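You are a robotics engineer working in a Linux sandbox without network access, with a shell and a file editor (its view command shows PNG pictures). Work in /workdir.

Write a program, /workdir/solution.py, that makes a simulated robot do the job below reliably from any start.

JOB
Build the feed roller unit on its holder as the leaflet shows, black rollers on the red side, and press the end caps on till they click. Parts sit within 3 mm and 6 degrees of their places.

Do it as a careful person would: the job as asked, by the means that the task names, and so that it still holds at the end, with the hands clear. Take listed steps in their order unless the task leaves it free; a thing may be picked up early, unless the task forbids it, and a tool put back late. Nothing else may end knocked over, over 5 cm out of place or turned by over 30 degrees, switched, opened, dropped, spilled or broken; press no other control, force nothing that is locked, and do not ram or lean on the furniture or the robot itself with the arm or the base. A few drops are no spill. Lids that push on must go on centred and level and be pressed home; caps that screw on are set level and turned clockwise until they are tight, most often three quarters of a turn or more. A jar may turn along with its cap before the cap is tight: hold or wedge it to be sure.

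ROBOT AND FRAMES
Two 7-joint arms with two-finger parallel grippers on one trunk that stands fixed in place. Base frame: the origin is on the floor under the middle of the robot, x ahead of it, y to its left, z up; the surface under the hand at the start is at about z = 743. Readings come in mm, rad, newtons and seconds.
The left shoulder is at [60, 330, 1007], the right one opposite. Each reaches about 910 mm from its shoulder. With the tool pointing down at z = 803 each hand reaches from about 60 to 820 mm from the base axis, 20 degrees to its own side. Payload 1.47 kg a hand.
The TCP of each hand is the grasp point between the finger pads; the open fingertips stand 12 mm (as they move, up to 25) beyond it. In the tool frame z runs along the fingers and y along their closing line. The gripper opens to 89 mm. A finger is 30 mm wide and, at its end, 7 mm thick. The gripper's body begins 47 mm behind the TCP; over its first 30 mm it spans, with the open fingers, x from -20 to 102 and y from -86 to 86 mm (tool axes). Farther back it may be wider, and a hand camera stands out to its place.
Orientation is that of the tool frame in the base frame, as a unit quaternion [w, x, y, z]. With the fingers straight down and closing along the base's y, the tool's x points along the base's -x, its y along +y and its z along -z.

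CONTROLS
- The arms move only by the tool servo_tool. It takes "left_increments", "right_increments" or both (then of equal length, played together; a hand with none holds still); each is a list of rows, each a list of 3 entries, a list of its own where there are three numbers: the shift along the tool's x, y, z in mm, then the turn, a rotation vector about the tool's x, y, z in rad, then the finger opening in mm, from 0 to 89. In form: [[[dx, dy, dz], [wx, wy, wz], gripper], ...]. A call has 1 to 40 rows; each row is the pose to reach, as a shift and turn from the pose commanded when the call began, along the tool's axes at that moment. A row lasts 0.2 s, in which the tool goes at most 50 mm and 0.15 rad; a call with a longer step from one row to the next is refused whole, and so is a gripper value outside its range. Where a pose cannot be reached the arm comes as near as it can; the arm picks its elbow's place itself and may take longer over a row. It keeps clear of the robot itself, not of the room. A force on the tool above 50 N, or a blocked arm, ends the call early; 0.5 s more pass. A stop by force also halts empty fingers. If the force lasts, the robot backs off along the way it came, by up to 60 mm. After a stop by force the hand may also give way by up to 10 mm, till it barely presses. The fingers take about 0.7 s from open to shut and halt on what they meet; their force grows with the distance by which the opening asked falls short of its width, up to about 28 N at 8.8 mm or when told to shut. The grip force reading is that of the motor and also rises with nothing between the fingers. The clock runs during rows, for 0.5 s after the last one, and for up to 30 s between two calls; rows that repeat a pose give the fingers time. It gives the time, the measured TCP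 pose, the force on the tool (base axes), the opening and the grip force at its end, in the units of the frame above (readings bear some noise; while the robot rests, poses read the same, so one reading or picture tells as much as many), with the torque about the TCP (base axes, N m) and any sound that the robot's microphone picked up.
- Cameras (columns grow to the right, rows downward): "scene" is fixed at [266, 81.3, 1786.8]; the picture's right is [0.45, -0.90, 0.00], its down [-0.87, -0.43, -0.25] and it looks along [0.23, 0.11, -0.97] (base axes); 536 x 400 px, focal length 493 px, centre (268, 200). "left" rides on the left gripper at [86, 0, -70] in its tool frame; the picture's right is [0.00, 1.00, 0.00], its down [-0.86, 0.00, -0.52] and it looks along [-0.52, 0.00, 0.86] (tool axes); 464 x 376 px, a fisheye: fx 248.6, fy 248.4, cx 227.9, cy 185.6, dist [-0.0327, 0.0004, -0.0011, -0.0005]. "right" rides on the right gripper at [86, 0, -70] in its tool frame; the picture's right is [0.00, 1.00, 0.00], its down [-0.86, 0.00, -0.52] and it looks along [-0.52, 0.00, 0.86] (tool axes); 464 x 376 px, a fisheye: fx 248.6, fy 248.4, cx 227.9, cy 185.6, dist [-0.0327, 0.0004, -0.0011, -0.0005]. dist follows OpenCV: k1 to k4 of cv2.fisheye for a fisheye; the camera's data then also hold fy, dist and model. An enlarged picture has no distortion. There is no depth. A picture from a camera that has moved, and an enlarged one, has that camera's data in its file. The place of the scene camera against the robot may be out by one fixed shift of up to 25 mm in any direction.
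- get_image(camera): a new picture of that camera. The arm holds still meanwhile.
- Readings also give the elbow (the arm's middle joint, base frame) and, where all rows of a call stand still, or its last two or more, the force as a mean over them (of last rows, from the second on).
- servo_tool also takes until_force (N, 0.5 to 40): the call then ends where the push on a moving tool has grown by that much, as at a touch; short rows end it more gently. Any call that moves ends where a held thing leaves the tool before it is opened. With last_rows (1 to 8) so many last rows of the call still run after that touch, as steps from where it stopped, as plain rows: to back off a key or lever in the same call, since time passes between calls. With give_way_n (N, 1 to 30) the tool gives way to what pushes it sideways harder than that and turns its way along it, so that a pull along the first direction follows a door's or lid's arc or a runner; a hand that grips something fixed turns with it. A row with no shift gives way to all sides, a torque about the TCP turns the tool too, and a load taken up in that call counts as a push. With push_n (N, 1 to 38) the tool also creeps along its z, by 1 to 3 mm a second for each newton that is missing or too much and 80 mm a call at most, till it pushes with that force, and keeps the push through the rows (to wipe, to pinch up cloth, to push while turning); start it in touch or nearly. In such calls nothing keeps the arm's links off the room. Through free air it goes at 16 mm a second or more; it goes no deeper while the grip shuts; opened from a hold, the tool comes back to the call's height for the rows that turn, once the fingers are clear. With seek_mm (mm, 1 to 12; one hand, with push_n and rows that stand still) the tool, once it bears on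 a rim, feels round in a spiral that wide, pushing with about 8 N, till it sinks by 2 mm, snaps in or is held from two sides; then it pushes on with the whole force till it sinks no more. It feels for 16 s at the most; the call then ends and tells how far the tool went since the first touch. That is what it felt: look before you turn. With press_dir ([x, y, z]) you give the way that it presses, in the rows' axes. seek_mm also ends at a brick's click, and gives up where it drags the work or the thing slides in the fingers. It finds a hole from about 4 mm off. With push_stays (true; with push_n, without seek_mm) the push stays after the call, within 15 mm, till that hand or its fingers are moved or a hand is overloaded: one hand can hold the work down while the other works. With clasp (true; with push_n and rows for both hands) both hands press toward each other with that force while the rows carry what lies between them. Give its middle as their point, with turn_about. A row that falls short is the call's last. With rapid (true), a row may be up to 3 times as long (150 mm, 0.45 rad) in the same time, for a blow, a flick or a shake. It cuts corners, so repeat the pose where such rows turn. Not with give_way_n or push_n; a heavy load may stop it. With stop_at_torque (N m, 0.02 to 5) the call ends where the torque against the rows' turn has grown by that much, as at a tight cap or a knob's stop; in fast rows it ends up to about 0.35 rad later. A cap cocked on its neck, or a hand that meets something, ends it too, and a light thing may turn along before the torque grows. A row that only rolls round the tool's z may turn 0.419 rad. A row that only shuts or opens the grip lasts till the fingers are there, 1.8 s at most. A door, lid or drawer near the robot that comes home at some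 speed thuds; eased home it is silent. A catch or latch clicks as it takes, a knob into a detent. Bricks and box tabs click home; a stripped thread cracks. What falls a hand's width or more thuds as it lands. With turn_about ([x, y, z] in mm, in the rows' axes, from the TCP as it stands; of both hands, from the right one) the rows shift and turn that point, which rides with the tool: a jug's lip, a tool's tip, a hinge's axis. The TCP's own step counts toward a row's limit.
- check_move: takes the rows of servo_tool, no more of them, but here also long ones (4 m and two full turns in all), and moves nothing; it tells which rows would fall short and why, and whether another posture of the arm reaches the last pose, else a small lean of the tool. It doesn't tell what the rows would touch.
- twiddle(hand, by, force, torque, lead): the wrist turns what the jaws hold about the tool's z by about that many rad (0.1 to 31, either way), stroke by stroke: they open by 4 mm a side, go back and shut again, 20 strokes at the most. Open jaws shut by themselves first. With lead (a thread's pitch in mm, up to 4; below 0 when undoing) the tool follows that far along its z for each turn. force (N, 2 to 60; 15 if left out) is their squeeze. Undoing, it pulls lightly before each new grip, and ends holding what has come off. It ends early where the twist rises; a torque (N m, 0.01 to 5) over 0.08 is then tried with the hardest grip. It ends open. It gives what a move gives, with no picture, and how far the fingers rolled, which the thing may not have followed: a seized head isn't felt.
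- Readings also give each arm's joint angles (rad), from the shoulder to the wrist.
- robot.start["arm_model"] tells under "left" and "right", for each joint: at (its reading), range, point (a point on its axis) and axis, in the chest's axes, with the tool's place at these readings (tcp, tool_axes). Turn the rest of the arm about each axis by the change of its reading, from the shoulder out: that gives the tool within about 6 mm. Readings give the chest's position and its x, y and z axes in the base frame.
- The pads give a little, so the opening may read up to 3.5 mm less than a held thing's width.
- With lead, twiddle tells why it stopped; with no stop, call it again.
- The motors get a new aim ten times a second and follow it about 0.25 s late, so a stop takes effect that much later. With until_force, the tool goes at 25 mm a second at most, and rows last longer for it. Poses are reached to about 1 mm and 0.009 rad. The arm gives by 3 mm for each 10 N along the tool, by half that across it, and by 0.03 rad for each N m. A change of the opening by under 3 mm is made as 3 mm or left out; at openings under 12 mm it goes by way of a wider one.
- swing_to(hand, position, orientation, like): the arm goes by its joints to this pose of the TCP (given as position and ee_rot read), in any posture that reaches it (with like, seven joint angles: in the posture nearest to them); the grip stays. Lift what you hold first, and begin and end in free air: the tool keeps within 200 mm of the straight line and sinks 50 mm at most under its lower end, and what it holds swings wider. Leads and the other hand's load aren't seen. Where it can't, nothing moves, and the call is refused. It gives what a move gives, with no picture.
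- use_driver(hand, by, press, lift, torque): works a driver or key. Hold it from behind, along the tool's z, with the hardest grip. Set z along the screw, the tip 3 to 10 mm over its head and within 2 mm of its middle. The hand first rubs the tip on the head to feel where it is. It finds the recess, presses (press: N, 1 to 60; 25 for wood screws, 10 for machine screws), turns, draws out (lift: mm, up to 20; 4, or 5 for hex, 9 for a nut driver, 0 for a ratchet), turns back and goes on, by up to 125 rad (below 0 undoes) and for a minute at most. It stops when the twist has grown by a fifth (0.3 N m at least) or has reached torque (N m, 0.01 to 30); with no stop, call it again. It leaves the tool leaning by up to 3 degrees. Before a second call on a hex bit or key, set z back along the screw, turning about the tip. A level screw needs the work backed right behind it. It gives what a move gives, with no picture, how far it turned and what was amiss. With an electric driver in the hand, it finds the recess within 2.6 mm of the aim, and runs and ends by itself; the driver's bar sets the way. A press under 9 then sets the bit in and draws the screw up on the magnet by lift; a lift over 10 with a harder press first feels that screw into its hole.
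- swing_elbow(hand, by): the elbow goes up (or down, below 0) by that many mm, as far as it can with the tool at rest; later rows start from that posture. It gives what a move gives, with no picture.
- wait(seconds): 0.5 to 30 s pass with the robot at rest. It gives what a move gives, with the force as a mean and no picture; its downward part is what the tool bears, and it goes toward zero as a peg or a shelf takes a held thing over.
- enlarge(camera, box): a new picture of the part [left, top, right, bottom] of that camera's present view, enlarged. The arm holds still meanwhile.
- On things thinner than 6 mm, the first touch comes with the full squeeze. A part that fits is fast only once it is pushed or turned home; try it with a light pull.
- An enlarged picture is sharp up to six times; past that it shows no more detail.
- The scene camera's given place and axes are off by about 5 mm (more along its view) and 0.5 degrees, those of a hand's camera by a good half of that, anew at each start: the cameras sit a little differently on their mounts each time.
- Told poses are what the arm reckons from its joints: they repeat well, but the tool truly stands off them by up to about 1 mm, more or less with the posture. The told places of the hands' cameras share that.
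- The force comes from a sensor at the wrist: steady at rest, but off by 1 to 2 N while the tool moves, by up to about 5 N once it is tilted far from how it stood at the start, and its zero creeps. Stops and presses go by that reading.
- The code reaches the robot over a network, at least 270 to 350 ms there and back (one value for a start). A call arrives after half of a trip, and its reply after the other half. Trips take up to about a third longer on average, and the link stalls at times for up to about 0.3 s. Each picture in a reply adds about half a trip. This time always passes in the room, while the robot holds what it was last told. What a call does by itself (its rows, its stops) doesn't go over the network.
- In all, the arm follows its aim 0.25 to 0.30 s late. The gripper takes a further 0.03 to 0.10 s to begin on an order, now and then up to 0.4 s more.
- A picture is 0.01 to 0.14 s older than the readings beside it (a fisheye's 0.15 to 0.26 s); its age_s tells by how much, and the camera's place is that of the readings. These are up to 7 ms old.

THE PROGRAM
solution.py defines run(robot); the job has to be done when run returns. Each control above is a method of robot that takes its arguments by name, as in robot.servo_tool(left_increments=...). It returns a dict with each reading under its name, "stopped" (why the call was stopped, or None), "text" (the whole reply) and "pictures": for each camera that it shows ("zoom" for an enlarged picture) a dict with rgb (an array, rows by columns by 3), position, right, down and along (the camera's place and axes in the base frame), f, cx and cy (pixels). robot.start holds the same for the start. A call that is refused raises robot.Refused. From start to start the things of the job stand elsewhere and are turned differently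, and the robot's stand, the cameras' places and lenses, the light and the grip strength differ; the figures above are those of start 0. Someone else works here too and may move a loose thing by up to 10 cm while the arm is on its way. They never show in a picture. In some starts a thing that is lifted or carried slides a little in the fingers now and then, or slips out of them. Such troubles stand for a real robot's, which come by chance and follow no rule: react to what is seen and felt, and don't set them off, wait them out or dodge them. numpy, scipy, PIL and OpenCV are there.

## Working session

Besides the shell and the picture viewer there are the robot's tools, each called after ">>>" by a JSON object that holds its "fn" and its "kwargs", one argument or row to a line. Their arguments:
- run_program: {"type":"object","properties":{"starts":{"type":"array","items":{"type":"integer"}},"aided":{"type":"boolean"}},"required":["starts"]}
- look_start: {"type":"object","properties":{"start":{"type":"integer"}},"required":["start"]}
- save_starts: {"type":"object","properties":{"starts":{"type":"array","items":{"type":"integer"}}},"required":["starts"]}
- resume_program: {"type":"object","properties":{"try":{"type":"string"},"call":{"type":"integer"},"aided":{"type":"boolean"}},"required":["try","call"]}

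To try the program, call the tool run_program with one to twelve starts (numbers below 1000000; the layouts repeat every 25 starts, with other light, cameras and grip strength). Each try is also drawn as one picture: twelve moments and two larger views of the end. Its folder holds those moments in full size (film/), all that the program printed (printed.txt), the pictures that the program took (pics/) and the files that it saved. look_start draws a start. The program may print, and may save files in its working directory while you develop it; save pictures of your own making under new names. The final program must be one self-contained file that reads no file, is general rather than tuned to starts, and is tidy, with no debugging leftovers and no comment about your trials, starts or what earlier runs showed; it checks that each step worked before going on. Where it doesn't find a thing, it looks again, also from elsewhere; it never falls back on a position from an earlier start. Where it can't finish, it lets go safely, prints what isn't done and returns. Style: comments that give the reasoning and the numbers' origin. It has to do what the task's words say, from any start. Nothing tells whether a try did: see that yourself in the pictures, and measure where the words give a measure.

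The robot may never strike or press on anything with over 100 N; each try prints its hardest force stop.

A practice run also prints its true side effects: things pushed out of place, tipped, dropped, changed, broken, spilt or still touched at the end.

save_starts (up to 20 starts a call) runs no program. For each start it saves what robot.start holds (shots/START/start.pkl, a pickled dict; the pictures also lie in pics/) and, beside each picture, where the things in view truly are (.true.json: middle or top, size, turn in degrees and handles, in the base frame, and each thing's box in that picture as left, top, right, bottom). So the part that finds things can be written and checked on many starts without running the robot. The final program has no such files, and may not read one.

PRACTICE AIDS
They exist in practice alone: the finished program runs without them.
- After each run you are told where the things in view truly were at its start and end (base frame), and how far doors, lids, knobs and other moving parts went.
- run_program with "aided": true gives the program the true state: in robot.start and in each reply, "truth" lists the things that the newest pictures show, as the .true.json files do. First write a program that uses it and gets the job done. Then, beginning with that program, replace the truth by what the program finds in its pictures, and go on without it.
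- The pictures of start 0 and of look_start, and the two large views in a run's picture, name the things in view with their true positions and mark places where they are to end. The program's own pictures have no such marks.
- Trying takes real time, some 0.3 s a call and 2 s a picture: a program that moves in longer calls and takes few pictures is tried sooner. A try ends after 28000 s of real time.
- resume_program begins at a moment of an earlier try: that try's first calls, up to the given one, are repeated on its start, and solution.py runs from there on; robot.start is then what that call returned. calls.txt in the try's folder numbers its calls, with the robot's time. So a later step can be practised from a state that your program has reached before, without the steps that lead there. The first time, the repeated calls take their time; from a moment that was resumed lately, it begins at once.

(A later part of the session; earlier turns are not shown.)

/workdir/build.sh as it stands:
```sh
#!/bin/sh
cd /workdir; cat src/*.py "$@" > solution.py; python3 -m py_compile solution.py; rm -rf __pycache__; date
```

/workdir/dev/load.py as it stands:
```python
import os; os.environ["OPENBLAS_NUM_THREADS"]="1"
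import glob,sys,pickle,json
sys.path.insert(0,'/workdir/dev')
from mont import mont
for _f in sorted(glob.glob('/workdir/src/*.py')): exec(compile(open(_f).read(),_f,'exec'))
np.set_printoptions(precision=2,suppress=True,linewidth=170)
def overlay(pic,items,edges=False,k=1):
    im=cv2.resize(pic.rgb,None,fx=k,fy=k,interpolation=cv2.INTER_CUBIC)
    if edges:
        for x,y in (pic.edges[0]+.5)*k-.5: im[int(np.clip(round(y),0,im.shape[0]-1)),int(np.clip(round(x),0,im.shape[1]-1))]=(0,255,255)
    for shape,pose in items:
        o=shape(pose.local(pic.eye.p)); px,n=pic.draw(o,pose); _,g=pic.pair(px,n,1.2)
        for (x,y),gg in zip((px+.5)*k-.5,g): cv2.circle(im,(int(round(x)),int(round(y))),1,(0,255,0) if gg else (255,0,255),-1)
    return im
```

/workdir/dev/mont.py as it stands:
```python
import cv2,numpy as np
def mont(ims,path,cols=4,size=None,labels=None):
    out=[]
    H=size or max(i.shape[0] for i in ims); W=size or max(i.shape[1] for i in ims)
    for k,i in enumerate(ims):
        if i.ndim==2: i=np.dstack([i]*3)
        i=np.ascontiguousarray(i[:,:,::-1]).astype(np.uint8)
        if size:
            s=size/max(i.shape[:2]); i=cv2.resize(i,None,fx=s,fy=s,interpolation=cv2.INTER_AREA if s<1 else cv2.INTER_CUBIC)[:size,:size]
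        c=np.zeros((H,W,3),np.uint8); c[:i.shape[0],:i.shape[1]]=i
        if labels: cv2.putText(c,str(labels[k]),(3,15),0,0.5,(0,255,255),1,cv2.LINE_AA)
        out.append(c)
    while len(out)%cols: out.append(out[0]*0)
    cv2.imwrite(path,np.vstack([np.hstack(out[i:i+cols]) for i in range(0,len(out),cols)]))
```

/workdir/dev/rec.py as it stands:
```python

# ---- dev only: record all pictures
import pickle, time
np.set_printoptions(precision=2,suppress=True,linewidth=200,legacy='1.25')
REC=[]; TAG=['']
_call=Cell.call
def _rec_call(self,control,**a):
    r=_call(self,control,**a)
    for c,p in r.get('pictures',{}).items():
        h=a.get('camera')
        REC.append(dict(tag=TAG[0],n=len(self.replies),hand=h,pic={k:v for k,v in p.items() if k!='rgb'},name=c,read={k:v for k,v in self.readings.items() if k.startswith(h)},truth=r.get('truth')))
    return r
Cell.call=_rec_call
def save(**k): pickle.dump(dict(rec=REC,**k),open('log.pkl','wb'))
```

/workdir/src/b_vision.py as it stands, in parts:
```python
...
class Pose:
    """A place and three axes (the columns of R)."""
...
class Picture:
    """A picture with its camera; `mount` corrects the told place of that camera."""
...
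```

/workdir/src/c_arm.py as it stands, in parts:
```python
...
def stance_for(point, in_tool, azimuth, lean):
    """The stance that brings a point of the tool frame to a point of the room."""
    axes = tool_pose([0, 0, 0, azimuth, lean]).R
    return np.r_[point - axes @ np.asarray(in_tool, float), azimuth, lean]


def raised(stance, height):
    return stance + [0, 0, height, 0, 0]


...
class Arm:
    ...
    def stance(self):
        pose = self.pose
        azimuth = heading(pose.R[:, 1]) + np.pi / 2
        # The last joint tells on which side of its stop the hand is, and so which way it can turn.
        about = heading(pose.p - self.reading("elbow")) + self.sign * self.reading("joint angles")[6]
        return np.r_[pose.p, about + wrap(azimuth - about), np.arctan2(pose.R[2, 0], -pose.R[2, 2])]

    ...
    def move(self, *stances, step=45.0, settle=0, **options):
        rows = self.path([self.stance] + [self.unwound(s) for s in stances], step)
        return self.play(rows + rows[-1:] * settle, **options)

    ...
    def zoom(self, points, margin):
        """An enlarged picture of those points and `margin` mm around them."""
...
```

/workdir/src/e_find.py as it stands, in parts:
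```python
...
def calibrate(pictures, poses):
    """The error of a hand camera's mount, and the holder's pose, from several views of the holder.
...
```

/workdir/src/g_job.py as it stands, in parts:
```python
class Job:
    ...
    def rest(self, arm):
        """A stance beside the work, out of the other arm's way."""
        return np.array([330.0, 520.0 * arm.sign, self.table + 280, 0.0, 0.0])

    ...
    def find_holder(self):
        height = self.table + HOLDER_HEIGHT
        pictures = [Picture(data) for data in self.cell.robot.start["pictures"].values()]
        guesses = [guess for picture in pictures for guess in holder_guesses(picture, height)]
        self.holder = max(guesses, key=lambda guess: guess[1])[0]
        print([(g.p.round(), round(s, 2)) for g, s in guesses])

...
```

>>> {"fn": "run_program", "kwargs": {
  "starts": [2,19,4,21]
}}

```text
start 2: the program ran to its end; ended at 93 s after 66 calls; force stops 0; side effects: none; picture: runs/007_start2/film.png
truly, at the start (base frame, mm): roller shaft middle [811.0, 18.0, 820.0], turned -97.0 degrees; black pillar middle [805.0, -29.0, 796.0], turned -97.0 degrees; bearing plate middle [521.0, -49.0, 740.0], turned -22.0 degrees; short steel spacer middle [711.0, 65.0, 739.0], turned -66.0 degrees; black rubber roller middle [586.0, 93.0, 745.0], turned 92.0 degrees; short steel spacer middle [465.0, -124.0, 739.0], turned 141.0 degrees; black rubber roller middle [651.0, 174.0, 745.0], turned -178.0 degrees; long brass spacer middle [557.0, 42.0, 743.0], turned -36.0 degrees; yellow drive gear middle [650.0, 64.0, 740.0], turned -76.0 degrees; roller shaft middle [712.0, -265.0, 820.0], turned -70.0 degrees; black pillar middle [696.0, -219.0, 796.0], turned -70.0 degrees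; bearing plate middle [537.0, -172.0, 740.0], turned 56.0 degrees; short steel spacer middle [747.0, -412.0, 739.0], turned 7.0 degrees; white pinch roller middle [435.0, -265.0, 745.0], turned -91.0 degrees; short steel spacer middle [730.0, -8.0, 739.0], turned -16.0 degrees; white pinch roller middle [599.0, -282.0, 745.0], turned 92.0 degrees
truly, at the end (base frame, mm): roller shaft middle [811.0, 18.0, 820.0], turned -97.0 degrees; black pillar middle [805.0, -29.0, 796.0], turned -97.0 degrees; bearing plate middle [521.0, -49.0, 740.0], turned -22.0 degrees; short steel spacer middle [711.0, 65.0, 739.0], turned -66.0 degrees; black rubber roller middle [586.0, 93.0, 745.0], turned 92.0 degrees; short steel spacer middle [465.0, -124.0, 739.0], turned 141.0 degrees; black rubber roller middle [651.0, 174.0, 745.0], turned -178.0 degrees; long brass spacer middle [557.0, 42.0, 743.0], turned -36.0 degrees; yellow drive gear middle [650.0, 64.0, 740.0], turned -76.0 degrees; roller shaft middle [712.0, -265.0, 820.0], turned -70.0 degrees; black pillar middle [696.0, -219.0, 796.0], turned -70.0 degrees; bearing plate middle [537.0, -172.0, 740.0], turned 56.0 degrees; short steel spacer middle [747.0, -412.0, 739.0], turned 7.0 degrees; white pinch roller middle [435.0, -265.0, 745.0], turned -91.0 degrees; short steel spacer middle [730.0, -8.0, 739.0], turned -16.0 degrees; white pinch roller middle [599.0, -282.0, 745.0], turned 92.0 degrees
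6  -12.9  936.6   -1.81   0.6 ] [676.5 -95.4 759.6] 0.99 [ 0.16  0.99  0.36  0.8   0.3   1.32 -1.52] [ 325.1  266.9 1127.1]
cal left [619.4  -64.   963.8   -0.61   0.  ] [678.7 -97.  758.7] 0.97 [ 0.64  0.9  -0.07  0.72  0.05  1.52 -0.02] [ 271.9  176.1 1148.1]
cal left [ 561.2   -22.5  1014.1    -0.61    0.7 ] [678.9 -97.3 758.7] 0.99 [ 0.7   0.07 -0.08  2.13  0.01  0.24 -0.01] [ 119.9  286.1 1295.1]
cal left [ 596.9  -150.    938.1     0.59    0.6 ] [681.9 -95.4 759.5] 0.86 [ 1.06  0.98 -0.36  0.81 -0.3   1.31  1.52] [ 208.2  101.9 1129. ]
cal left [631.2  -46.   963.4    1.38  -0.  ] [682.  -94.  758.4] 1.0 [ 0.67  0.92 -0.23  0.69  0.19  1.55  1.91] [ 274.9  176.2 1143. ]
CAL left [-1.76  2.97 -0.34] [ 0.28 -0.13 -0.07] [679.3  -94.36 759.96] 0.18
station 290 -130 [739.8  202.9  951.1   -0.18   0.54] [ 0.2   0.44 -0.01  1.72 -0.    0.44  0.01] [ 229.1  297.  1250.1] 34.1
station 290 130 [483.1  225.8  947.2   -0.24   0.55] [ 0.21 -0.38  0.03  2.71  0.04  0.26 -0.04] [   1.9  341.  1299.1] 38.9
cal right [660.8  -77.8  951.9    2.36   0.  ] [679.9 -91.9 765.4] 1.0 [ 0.52  0.69 -0.2   1.11  0.13  1.36 -2.03] [ 262.  -226.1 1198.9]
cal right [ 678.6  -182.2   927.9     1.57    0.6 ] [681.8 -96.3 766.4] 0.99 [ 0.14  0.58 -0.14  1.46  0.74  1.2  -1.85] [ 262.  -307.8 1224.1]
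cal right [701.7  -85.1  954.1    0.36   0.  ] [681.6 -95.2 766.5] 1.0 [ 0.53  0.95 -0.45  0.7   0.37  1.54 -0.12] [ 301.1 -214.9 1137.9]
cal right [ 555.9  -140.1  1005.2     0.37    0.7 ] [678.1 -97.  766.3] 1.0 [ 0.89 -0.2  -0.55  2.43 -0.36  0.19  0.27] [  72.8 -358.1 1303.3]
cal right [621.9  -29.   927.1   -0.84   0.6 ] [676.5 -93.7 765.7] 0.99 [ 0.9   0.6  -0.3   1.46 -0.48  1.11  1.71] [ 200.3 -176.9 1221. ]
cal right [ 677.6  -119.6   954.6    -1.64   -0.  ] [677.8 -95.5 766.5] 0.97 [ 0.48  0.69 -0.25  1.11  0.16  1.35  1.89] [ 267.1 -238.  1200. ]
CAL right [-1.06 -3.68  5.75] [-0.35 -0.21  0.27] [679.59 -94.06 760.08] 0.22
station 0 -130 [ 725.7  -128.2   950.2     0.29    0.54] [ 0.2   0.46  0.11  1.7  -0.1   0.45  0.07] [ 231.1 -290.1 1247.2] 72.6
station 0 130 [ 471.5  -124.    948.7     0.47    0.54] [ 0.26 -0.29  0.22  2.62  0.2   0.27 -0.15] [  23. -328. 1302.] 77.6
station -290 130 [ 441.5  -365.2   950.7    -0.09    0.55] [-0.14 -0.61  0.06  2.86  0.09  0.34 -0.07] [ -64.1 -309.9 1277. ] 82.5
station -290 -130 [ 701.2  -385.1   949.2    -0.09    0.54] [-0.17  0.29  0.09  1.95 -0.07  0.36  0.05] [ 193.  -348.9 1273. ] 87.3
[679.3  -94.36 759.96]
[679.59 -94.06 760.08]

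start 19: the program ran to its end; ended at 92 s after 66 calls; force stops 0; side effects: none; picture: runs/007_start19/film.png
truly, at the start (base frame, mm): roller shaft middle [763.0, -44.0, 828.0], turned -120.0 degrees; black pillar middle [739.0, -86.0, 804.0], turned -120.0 degrees; bearing plate middle [575.0, 78.0, 748.0], turned -25.0 degrees; short steel spacer middle [588.0, -307.0, 747.0], turned 98.0 degrees; black rubber roller middle [625.0, -106.0, 753.0], turned 173.0 degrees; short steel spacer middle [582.0, -379.0, 747.0], turned -112.0 degrees; black rubber roller middle [785.0, -231.0, 753.0], turned 127.0 degrees; long brass spacer middle [491.0, -128.0, 751.0], turned 161.0 degrees; yellow drive gear middle [506.0, -200.0, 748.0], turned -177.0 degrees; roller shaft middle [695.0, -474.0, 828.0], turned -90.0 degrees; black pillar middle [695.0, -426.0, 804.0], turned -90.0 degrees; bearing plate middle [552.0, -577.0, 748.0], turned -89.0 degrees; short steel spacer middle [460.0, -504.0, 747.0], turned -17.0 degrees; white pinch roller middle [497.0, -281.0, 753.0], turned 25.0 degrees; short steel spacer middle [681.0, -58.0, 747.0], turned 171.0 degrees; white pinch roller middle [691.0, -555.0, 753.0], turned 92.0 degrees
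truly, at the end (base frame, mm): roller shaft middle [763.0, -44.0, 828.0], turned -120.0 degrees; black pillar middle [739.0, -86.0, 804.0], turned -120.0 degrees; bearing plate middle [575.0, 78.0, 748.0], turned -25.0 degrees; short steel spacer middle [588.0, -307.0, 747.0], turned 98.0 degrees; black rubber roller middle [625.0, -106.0, 753.0], turned 173.0 degrees; short steel spacer middle [582.0, -379.0, 747.0], turned -112.0 degrees; black rubber roller middle [785.0, -231.0, 753.0], turned 127.0 degrees; long brass spacer middle [491.0, -128.0, 751.0], turned 161.0 degrees; yellow drive gear middle [506.0, -200.0, 748.0], turned -177.0 degrees; roller shaft middle [695.0, -474.0, 828.0], turned -90.0 degrees; black pillar middle [695.0, -426.0, 804.0], turned -90.0 degrees; bearing plate middle [552.0, -577.0, 748.0], turned -89.0 degrees; short steel spacer middle [460.0, -504.0, 747.0], turned -17.0 degrees; white pinch roller middle [497.0, -281.0, 753.0], turned 25.0 degrees; short steel spacer middle [681.0, -58.0, 747.0], turned 171.0 degrees; white pinch roller middle [691.0, -555.0, 753.0], turned 92.0 degrees
767.4] 0.86 [ 0.4   1.04  0.34  0.7   0.31  1.35 -1.5 ] [ 308.9  206.1 1113.2]
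cal left [ 533.3  -162.3   963.9    -0.81    0.  ] [ 643.2 -277.7  768.1] 0.95 [ 0.84  0.89 -0.09  0.73  0.07  1.52 -0.04] [ 238.   138.9 1151. ]
cal left [ 544.6  -175.9  1014.4    -0.8     0.69] [ 642.1 -278.   768.1] 1.0 [ 0.93  0.35 -0.13  1.75  0.11  0.34 -0.07] [ 156.   213.  1264.2]
cal left [ 506.3  -244.9   937.      0.39    0.6 ] [ 647.1 -278.3  768.8] 1.0 [ 1.32  1.07 -0.62  0.73 -0.05  1.32  1.42] [ 159.    69.2 1110.1]
cal left [ 546.8 -150.   964.2    1.2    0. ] [ 649.  -275.1  768.7] 1.0 [ 0.95  0.94 -0.48  0.69  0.38  1.57  1.85] [ 233.   127.8 1140.7]
CAL left [-2.87  1.88  0.76] [ 0.25 -0.21  0.16] [ 644.86 -275.08  767.89] 0.16
station 290 130 [497.5   79.3  957.3   -0.52   0.55] [ 1.23 -0.2  -0.73  2.46 -0.36  0.3   0.26] [  85.9  360.  1302. ] 33.7
cal right [ 629.8  -251.5   962.3     2.1     0.01] [ 647.8 -280.   763.5] 0.98 [-0.14  0.38  0.33  1.58 -0.12  1.21 -1.88] [ 215.2 -335.  1260.9]
cal right [ 620.5 -360.1  936.     1.3    0.6] [ 644.8 -276.7  760.7] 0.99 [-0.51  0.33  0.28  1.81  0.59  1.06 -1.85] [ 192.2 -387.1 1268.2]
cal right [ 669.4  -271.2   962.      0.09   -0.01] [ 640.  -274.7  763.7] 0.94 [ 0.04  0.5   0.08  1.37 -0.04  1.27  0.03] [ 247.  -319.  1238.1]
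cal right [ 514.4  -286.9  1012.5     0.09    0.7 ] [ 644.6 -274.1  760.6] 1.0 [ 0.02 -0.46  0.09  2.66  0.12  0.24 -0.08] [ -23.2 -326.9 1293.1]
cal right [ 606.4 -195.8  935.8   -1.1    0.6] [ 645.2 -273.   760.1] 1.0 [-1.75 -0.62  2.01  1.84 -0.06  0.94  1.5 ] [ 139.9 -153.9 1232.9]
cal right [ 637.4 -299.5  962.    -1.9   -0. ] [ 647.9 -270.1  762.5] 1.0 [-2.33 -0.58  2.13  1.55  0.51  1.29  1.64] [ 218.1 -227.  1237.1]
CAL right [-0.81 -2.77 -7.13] [-0.09  0.25  0.09] [ 645.59 -275.03  767.92] 0.21
station 0 -130 [ 685.4  -303.5   957.9     0.04    0.54] [-2.48 -0.28  2.5   2.    0.35  0.38 -0.24] [ 175.2 -279.9 1277.2] 67.2
station 290 -130 [748.7  -48.4  959.1    0.39   0.55] [-2.38 -0.67  2.63  1.41  0.5   0.61 -0.28] [ 235.  -197.  1207.9] 72.0
station 0 130 [ 431.8  -263.8   957.9     0.17    0.54] [-2.46  0.74  2.56  2.81 -0.76  0.52  0.54] [ -50.  -456.9 1252.9] 77.3
station -290 130 [ 382.6  -494.3   957.6    -0.47    0.54] [-2.78  1.02  2.31  2.81 -1.1   0.83  0.77] [-144.1 -447.8 1188.9] 81.9
station -290 -130 [ 635.3  -551.6   958.     -0.37    0.54] [-1.51  0.56  1.27  1.98 -0.99  0.59  0.66] [ 120. -495. 1247.] 86.6
[ 644.86 -275.08  767.89]
[ 645.59 -275.03  767.92]

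start 4: the program ran to its end; ended at 95 s after 66 calls; force stops 0; side effects: none; picture: runs/007_start4/film.png
truly, at the start (base frame, mm): roller shaft middle [778.0, -112.0, 821.0], turned -105.0 degrees; black pillar middle [766.0, -159.0, 798.0], turned -105.0 degrees; bearing plate middle [533.0, -132.0, 741.0], turned -92.0 degrees; short steel spacer middle [571.0, -196.0, 740.0], turned -143.0 degrees; black rubber roller middle [574.0, 24.0, 746.0], turned 172.0 degrees; short steel spacer middle [707.0, 80.0, 740.0], turned -61.0 degrees; black rubber roller middle [610.0, -119.0, 746.0], turned 5.0 degrees; long brass spacer middle [820.0, -31.0, 744.0], turned 112.0 degrees; yellow drive gear middle [595.0, 95.0, 741.0], turned -159.0 degrees; roller shaft middle [695.0, -427.0, 821.0], turned -111.0 degrees; black pillar middle [712.0, -382.0, 798.0], turned -111.0 degrees; bearing plate middle [463.0, -346.0, 741.0], turned 67.0 degrees; short steel spacer middle [747.0, -205.0, 740.0], turned -101.0 degrees; white pinch roller middle [719.0, -263.0, 746.0], turned 178.0 degrees; short steel spacer middle [688.0, -315.0, 740.0], turned 147.0 degrees; white pinch roller middle [457.0, -474.0, 746.0], turned -67.0 degrees
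truly, at the end (base frame, mm): roller shaft middle [778.0, -112.0, 821.0], turned -105.0 degrees; black pillar middle [766.0, -159.0, 798.0], turned -105.0 degrees; bearing plate middle [533.0, -132.0, 741.0], turned -92.0 degrees; short steel spacer middle [571.0, -196.0, 740.0], turned -143.0 degrees; black rubber roller middle [574.0, 24.0, 746.0], turned 172.0 degrees; short steel spacer middle [707.0, 80.0, 740.0], turned -61.0 degrees; black rubber roller middle [610.0, -119.0, 746.0], turned 5.0 degrees; long brass spacer middle [820.0, -31.0, 744.0], turned 112.0 degrees; yellow drive gear middle [595.0, 95.0, 741.0], turned -159.0 degrees; roller shaft middle [695.0, -427.0, 821.0], turned -111.0 degrees; black pillar middle [712.0, -382.0, 798.0], turned -111.0 degrees; bearing plate middle [463.0, -346.0, 741.0], turned 67.0 degrees; short steel spacer middle [747.0, -205.0, 740.0], turned -101.0 degrees; white pinch roller middle [719.0, -263.0, 746.0], turned 178.0 degrees; short steel spacer middle [688.0, -315.0, 740.0], turned 147.0 degrees; white pinch roller middle [457.0, -474.0, 746.0], turned -67.0 degrees
 1.02  0.07  0.7   0.55  1.39 -1.58] [ 311.9  214.9 1115.9]
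cal left [ 568.9  -125.6   964.5    -0.73    0.  ] [ 664.6 -193.9  758.3] 0.99 [ 0.89  0.92 -0.41  0.72  0.33  1.54 -0.11] [ 242.1  139.  1146. ]
cal left [ 558.9  -116.   1014.6    -0.74    0.7 ] [ 666.7 -194.6  759.5] 1.0 [ 1.16  0.28 -0.45  1.89  0.34  0.31 -0.25] [ 130.9  222.9 1276. ]
cal left [ 545.6  -211.5   937.6     0.47    0.6 ] [ 667.5 -191.9  759.2] 1.0 [ 1.31  1.15 -0.89  0.69  0.21  1.35  1.34] [ 171.9   69.  1095.9]
cal left [ 582.9  -110.3   964.1     1.27    0.  ] [ 665.9 -191.8  758.3] 0.98 [ 0.96  0.98 -0.73  0.69  0.58  1.6   1.79] [ 242.   133.  1136.1]
CAL left [-1.84  1.54 -2.64] [-0.15  0.17 -0.13] [ 665.02 -191.98  761.49] 0.17
station 290 -130 [782.    83.8  952.2   -0.33   0.54] [ 0.67  0.75 -0.5   1.3   0.52  0.65 -0.27] [ 258.8  204.2 1189.1] 35.0
station 290 130 [531.5  154.8  951.5   -0.37   0.54] [ 1.06 -0.19 -0.73  2.47 -0.34  0.28  0.24] [  82.1  361.1 1302. ] 40.1
cal right [ 650.8  -174.3   954.      2.22   -0.01] [ 667.1 -191.2  758.5] 1.0 [ 0.47  0.51 -0.28  1.41  0.14  1.24 -2.04] [ 233.  -258.  1237.9]
cal right [ 652.   -280.    928.6     1.42    0.6 ] [ 667.2 -191.9  758.5] 1.0 [ 0.13  0.46 -0.3   1.65  0.81  1.2  -1.93] [ 233.9 -323.8 1247.9]
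cal right [ 688.2  -184.6   955.5     0.23   -0.  ] [ 664.1 -194.8  758.5] 0.99 [ 0.57  0.71 -0.57  1.16  0.36  1.37 -0.18] [ 263.8 -232.1 1200. ]
cal right [ 537.5  -219.9  1006.4     0.22    0.7 ] [ 666.  -194.2  758.7] 1.0 [ 0.7  -0.35 -0.52  2.54 -0.54  0.24  0.41] [  32.  -386.9 1297.9]
cal right [ 616.6  -119.2   928.8    -0.98    0.6 ] [ 662.6 -194.   758.4] 1.0 [ 0.65  0.44 -0.11  1.67 -0.63  1.1   1.84] [ 200.1 -231.1 1250.1]
cal right [ 661.3  -216.9   955.8    -1.77   -0.  ] [ 662.3 -190.6  759.1] 1.0 [ 0.28  0.5  -0.12  1.4   0.06  1.25  1.92] [ 242.  -284.9 1239. ]
CAL right [-2.73 -0.32 -2.61] [-0.14  0.03 -0.03] [ 664.52 -192.    760.96] 0.13
station 0 -130 [ 702.7  -236.7   950.8     0.14    0.54] [-0.03  0.31  0.18  1.92 -0.14  0.38  0.1 ] [ 199.1 -325.  1270. ] 74.6
station 0 130 [ 455.9  -188.6   950.9     0.35    0.54] [ 0.13 -0.46  0.26  2.74  0.31  0.31 -0.23] [ -24.2 -327.1 1293. ] 79.7
station -290 130 [ 379.8  -414.9   951.1    -0.27    0.54] [-0.34 -0.89  0.12  3.    0.16  0.5  -0.1 ] [-121.9 -258.  1231. ] 84.8
station -290 -130 [ 632.5  -482.3   950.8    -0.26    0.54] [-0.44  0.14  0.18  2.16 -0.07  0.31  0.06] [ 146. -360. 1290.] 89.9
[ 665.02 -191.98  761.49]
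[ 664.52 -192.    760.96]

start 21: the program ran to its end; ended at 106 s after 68 calls; force stops 0; side effects: none; picture: runs/007_start21/film.png
truly, at the start (base frame, mm): roller shaft middle [519.0, 297.0, 821.0], turned -69.0 degrees; black pillar middle [536.0, 252.0, 797.0], turned -69.0 degrees; bearing plate middle [298.0, 374.0, 740.0], turned 7.0 degrees; short steel spacer middle [643.0, 317.0, 739.0], turned 90.0 degrees; black rubber roller middle [722.0, 350.0, 745.0], turned 167.0 degrees; short steel spacer middle [529.0, 165.0, 739.0], turned -131.0 degrees; black rubber roller middle [258.0, 245.0, 745.0], turned 113.0 degrees; long brass spacer middle [309.0, 213.0, 743.0], turned 95.0 degrees; yellow drive gear middle [365.0, 217.0, 740.0], turned -90.0 degrees; roller shaft middle [574.0, -70.0, 821.0], turned -97.0 degrees; black pillar middle [580.0, -22.0, 797.0], turned -97.0 degrees; bearing plate middle [342.0, -40.0, 740.0], turned -120.0 degrees; short steel spacer middle [350.0, 120.0, 739.0], turned -8.0 degrees; white pinch roller middle [650.0, -230.0, 745.0], turned 19.0 degrees; short steel spacer middle [427.0, 123.0, 739.0], turned 79.0 degrees; white pinch roller middle [568.0, 108.0, 745.0], turned -76.0 degrees
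truly, at the end (base frame, mm): roller shaft middle [519.0, 297.0, 821.0], turned -69.0 degrees; black pillar middle [536.0, 252.0, 797.0], turned -69.0 degrees; bearing plate middle [298.0, 374.0, 740.0], turned 7.0 degrees; short steel spacer middle [643.0, 317.0, 739.0], turned 90.0 degrees; black rubber roller middle [722.0, 350.0, 745.0], turned 167.0 degrees; short steel spacer middle [529.0, 165.0, 739.0], turned -131.0 degrees; black rubber roller middle [258.0, 245.0, 745.0], turned 113.0 degrees; long brass spacer middle [309.0, 213.0, 743.0], turned 95.0 degrees; yellow drive gear middle [365.0, 217.0, 740.0], turned -90.0 degrees; roller shaft middle [574.0, -70.0, 821.0], turned -97.0 degrees; black pillar middle [580.0, -22.0, 797.0], turned -97.0 degrees; bearing plate middle [342.0, -40.0, 740.0], turned -120.0 degrees; short steel spacer middle [350.0, 120.0, 739.0], turned -8.0 degrees; white pinch roller middle [650.0, -230.0, 745.0], turned 19.0 degrees; short steel spacer middle [427.0, 123.0, 739.0], turned 79.0 degrees; white pinch roller middle [568.0, 108.0, 745.0], turned -76.0 degrees
  302.1 1295. ]
cal left [497.8  142.1  938.1   -1.78   0.6 ] [483.4  54.5 761.1] 1.0 [-0.48  0.09  0.66  2.12  0.62  1.06 -1.95] [ 136.   334.1 1295.1]
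cal left [497.1   44.3  963.4   -0.58  -0.  ] [490.6  52.9 770.1] 0.54 [-0.2   0.26  0.86  1.83 -0.22  1.15  0.15] [ 175.   312.9 1281.1]
cal left [ 368.1   128.6  1013.4    -0.58    0.71] [486.8  58.1 762.2] 1.0 [ 0.14 -0.95  0.48  2.85  0.79  0.56 -0.56] [-152.1  335.  1216. ]
cal left [405.4    6.1  936.5    0.62   0.6 ] [483.7  61.7 762. ] 0.92 [-0.77 -1.04  1.49  2.14  0.54  1.01  1.09] [ -84.   118.2 1158. ]
cal left [479.9   78.8  964.2    1.42  -0.  ] [481.   64.3 764.3] 0.57 [-1.3  -0.74  1.5   1.91  0.76  1.38  1.41] [  58.   127.  1224.9]
CAL left [1.8  2.13 3.44] [-0.2   0.07  0.24] [482.51  57.87 760.02] 0.79
station 0 -130 [533.   102.2  950.5   -0.45   0.55] [-0.77 -0.2   1.24  2.38  0.55  0.31 -0.41] [  65.1  265.  1297. ] 44.1
station 290 -130 [511.5  350.3  951.6    0.05   0.54] [-0.79 -0.44  0.81  2.6   0.74  0.38 -0.53] [  22.8  238.  1288.1] 49.1
station 290 130 [270.9  339.6  950.6    0.04   0.54] [ 0.61 -2.02 -0.44  3.16 -0.76  1.56  0.59] [-161.   511.2  922. ] 55.1
station 0 130 [290.   113.9  950.9   -0.75   0.54] [ 1.32 -1.15 -0.63  2.98 -0.93  0.81  0.63] [  28.   580.  1165.1] 60.2
cal right [460.9   65.7  954.7    2.74  -0.  ] [477.   58.  770.3] 1.0 [ 0.52  0.34  0.3   1.66 -0.11  1.16 -1.89] [ 176.9 -244.9 1266.8]
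cal right [513.9  -23.6  926.8    1.95   0.6 ] [480.6  55.6 770.8] 1.0 [ 0.16  0.3   0.25  1.88  0.62  1.05 -1.89] [ 190.9 -295.9 1272.1]
cal right [500.4   74.9  954.8    0.74  -0.  ] [483.6  62.8 770.5] 0.98 [ 0.67  0.45  0.1   1.47 -0.04  1.22  0.03] [ 194.1 -217.9 1248. ]
cal right [ 385.2   -30.6  1003.6     0.74    0.7 ] [478.3  57.4 770.3] 1.0 [ 0.69 -0.5   0.07  2.72  0.12  0.22 -0.09] [ -15.9 -387.1 1289.1]
cal right [404.8   98.3  928.3   -0.46   0.6 ] [480.8  61.2 771.2] 0.97 [-1.03 -0.63  1.95  1.89 -0.02  0.92  1.49] [   5. -143. 1232.]
cal right [491.6   34.6  954.2   -1.25  -0.01] [485.6  55.3 771.4] 1.0 [-1.6  -0.56  2.06  1.63  0.52  1.26  1.62] [ 111.  -153.1 1241.1]
CAL right [ 3.62 -0.75 10.84] [ 0.18 -0.33  0.17] [481.91  58.48 760.47] 0.21
station -290 130 [ 285.9  -252.3   950.4     0.25    0.53] [-1.96  1.84  2.58  3.09 -0.99  1.53  0.85] [ -25.  -613.   973.1] 94.8
station -290 -130 [ 537.7  -240.8   949.5     0.18    0.54] [-1.41  1.26  1.9   2.4  -1.55  1.21  0.94] [ 154.  -591.9 1112.1] 99.8
[482.51  57.87 760.02]
[481.91  58.48 760.47]
```

```bash
cd /workdir
ls runs/007_start2/pics | head -12; cat >> dev/load.py <<'EOF'
def loadrun(name):
    d=f'/workdir/runs/{name}'
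    L=pickle.load(open(d+'/log.pkl','rb'))
    files=sorted([f for f in glob.glob(d+'/pics/*.png') if '/000_' not in f],key=lambda f:int(f.split('/')[-1].split('_')[0]))
    assert len(files)>=len(L['rec']),(len(files),len(L['rec']))
    for r,f in zip(L['rec'],files): r['file']=f; r['arms']=L['arms']
    return L
def pic(r):
    a=r['arms'].get(r['hand'])
    return Picture(dict(r['pic'],rgb=cv2.imread(r['file'])[:,:,::-1].copy()),Pose(a[0],a[1]) if a else None)
def holder_of(r):
    a=r['arms'][r['hand']]; return Pose(a[2],a[3])
def toolpose(r):
    h=r['hand']; return Pose(r['read'][h+'_position'],Rotation.from_quat(np.roll(r['read'][h+'_ee_rot'],-1)).as_matrix())
EOF
cd dev; python3 -c "
from load import *
L=loadrun('007_start4')
R=[r for r in L['rec'] if r['tag'] in('wide','tile')]
mont([pic(r).rgb for r in R],'/workdir/tmp/a.png',cols=5,size=300)
"
```

```text
000_left.json
000_left.png
000_right.json
000_right.png
000_scene.json
000_scene.png
001_left.json
001_left.png
002_right.json
002_right.png
007_zoom.json
007_zoom.png
```

View /workdir/tmp/a.png

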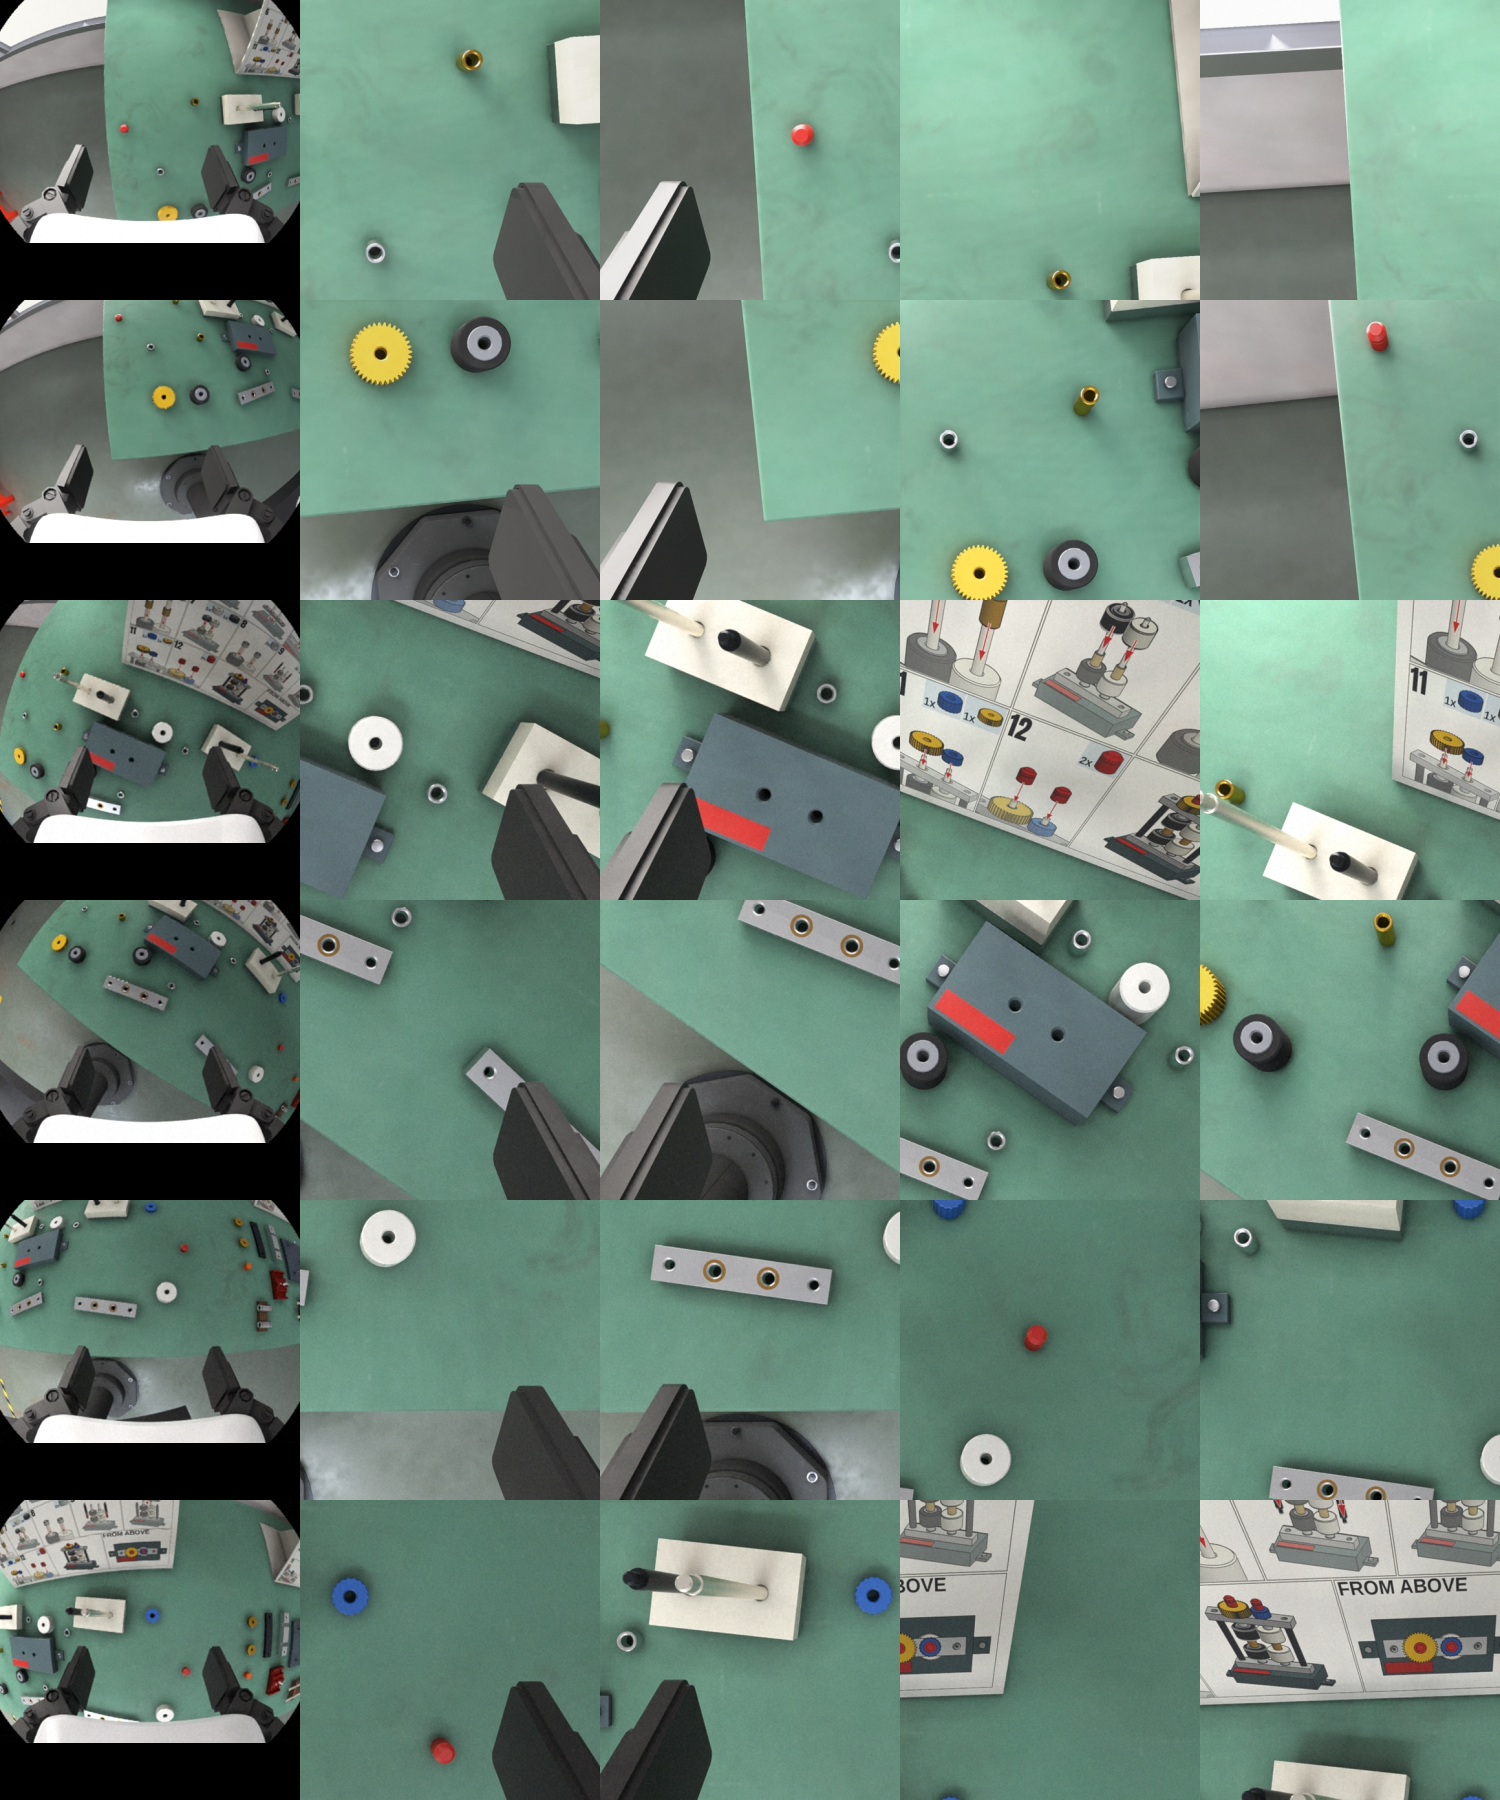

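```bash
cd /workdir && cat >> dev/rec.py <<'EOF'
import builtins
_LOG=open('log.txt','w')
def print(*a,**k):
    builtins.print(*a,file=_LOG,flush=True)
EOF
cat > dev/p4.py <<'EOF'
def run(robot):
    j=Job(robot); j.find_holder()
    L,R=j.arms
    R.move(j.rest(R))
    def views(arm,name,P,size,az,low=-0.15):
        P=np.array(P,float); TAG[0]=name
        s=stance_for(P+[0,0,165],arm.told_mount.p,az,0.45)
        top=arm.stance.copy(); top[2]=max(top[2],950); t2=s.copy(); t2[2]=max(s[2],950)
        arm.move(top,t2,s,settle=2); arm.zoom(P,size)
        arm.move(stance_for(P,[0,0,55],az,low),settle=2); arm.zoom(P,size)
    TAG[0]='cal'; j.calibrate(L)
    views(L,'yellow',[439,179,752],26,-1.57)
    views(L,'plate',[330,158,752],70,0.17)
    L.zoom(np.array([330-6.4,158+36.5,755]),30)
    views(L,'brass',[449,304,755],20,-1.57)
    views(L,'steel',[542,385,750],20,0)
    views(L,'cap',[334,349,752],20,-1.57)
    views(L,'black',[372,358,758],32,-1.57)
    views(L,'black2',[379,410,758],26,-1.57)
    L.move(raised(L.stance,150),j.rest(L))
    TAG[0]='cal'; j.calibrate(R)
    views(R,'white',[503,-21,758],26,-1.57)
    views(R,'blue',[438,-168,752],26,0)
    views(R,'hole',j.holder([-20,0,0]),20,0)
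    views(R,'shaft',[649,-124,898],20,0,-0.4)
    R.move(stance_for(np.array([650,-100,1090]),R.told_mount.p,0,0.45),settle=2)
    TAG[0]='rack';R.zoom(np.array([650,-100,777]),55)
    R.move(stance_for(np.array([650,-76,1070]),R.told_mount.p,1.57,0.45),settle=2)
    TAG[0]='pillar';R.zoom(np.array([650,-76,853]),20)
    R.move(stance_for(np.array([650,-76,853]),[-70,0,90],1.57,0),settle=2)
    R.zoom(np.array([650,-76,853]),20)
    TAG[0]='rack';R.zoom(np.array([650,-100,777]),55)
    R.move(raised(R.stance,60),j.rest(R))
    save(arms={a.side:(a.mount.p,a.mount.R,a.holder.p,a.holder.R) for a in j.arms})
EOF
./build.sh dev/rec.py dev/p4.py
```

```text
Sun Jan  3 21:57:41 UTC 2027
```

>>> {"fn": "run_program", "kwargs": {
  "starts": [0]
}}

```text
start 0: the program ran to its end; ended at 176 s after 83 calls; force stops 0; side effects: none; picture: runs/008_start0/film.png
truly, at the start (base frame, mm): roller shaft middle [529.0, 275.0, 829.0], turned -95.0 degrees; black pillar middle [525.0, 227.0, 805.0], turned -95.0 degrees; bearing plate middle [330.0, 158.0, 749.0], turned -80.0 degrees; short steel spacer middle [542.0, 385.0, 748.0], turned 103.0 degrees; black rubber roller middle [379.0, 410.0, 754.0], turned -98.0 degrees; short steel spacer middle [675.0, 40.0, 748.0], turned 62.0 degrees; black rubber roller middle [623.0, 311.0, 754.0], turned 162.0 degrees; long brass spacer middle [449.0, 304.0, 752.0], turned 10.0 degrees; yellow drive gear middle [439.0, 179.0, 749.0], turned 46.0 degrees; roller shaft middle [649.0, -124.0, 829.0], turned -90.0 degrees; black pillar middle [650.0, -76.0, 805.0], turned -90.0 degrees; bearing plate middle [642.0, 189.0, 749.0], turned 133.0 degrees; short steel spacer middle [717.0, 75.0, 748.0], turned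 19.0 degrees; white pinch roller middle [503.0, -21.0, 754.0], turned -53.0 degrees; short steel spacer middle [553.0, -116.0, 748.0], turned -70.0 degrees; white pinch roller middle [670.0, -200.0, 754.0], turned -123.0 degrees
truly, at the end (base frame, mm): roller shaft middle [529.0, 275.0, 829.0], turned -95.0 degrees; black pillar middle [525.0, 227.0, 805.0], turned -95.0 degrees; bearing plate middle [330.0, 158.0, 749.0], turned -80.0 degrees; short steel spacer middle [542.0, 385.0, 748.0], turned 103.0 degrees; black rubber roller middle [379.0, 410.0, 754.0], turned -98.0 degrees; short steel spacer middle [675.0, 40.0, 748.0], turned 62.0 degrees; black rubber roller middle [623.0, 311.0, 754.0], turned 162.0 degrees; long brass spacer middle [449.0, 304.0, 752.0], turned 10.0 degrees; yellow drive gear middle [439.0, 179.0, 749.0], turned 46.0 degrees; roller shaft middle [649.0, -124.0, 829.0], turned -90.0 degrees; black pillar middle [650.0, -76.0, 805.0], turned -90.0 degrees; bearing plate middle [642.0, 189.0, 749.0], turned 133.0 degrees; short steel spacer middle [717.0, 75.0, 748.0], turned 19.0 degrees; white pinch roller middle [503.0, -21.0, 754.0], turned -53.0 degrees; short steel spacer middle [553.0, -116.0, 748.0], turned -70.0 degrees; white pinch roller middle [670.0, -200.0, 754.0], turned -123.0 degrees
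```

```bash
cd /workdir/dev; grep CAL ../runs/008_start0/log.txt; python3 -c "
from load import *
L=loadrun('008_start0')
R=[r for r in L['rec'] if r['tag'] not in('cal','')]
mont([pic(r).rgb for r in R],'/workdir/tmp/a.png',cols=7,size=250,labels=['%d %s'%(i,r['tag']) for i,r in enumerate(R)])
"
```

```text
CAL left [-3.12  1.29  2.43] [-0.22 -0.22  0.06] [555.25  91.81 769.59] 0.15
CAL right [ 1.29  1.76 -1.1 ] [ 0.1   0.04 -0.1 ] [555.81  91.57 769.07] 0.16
```

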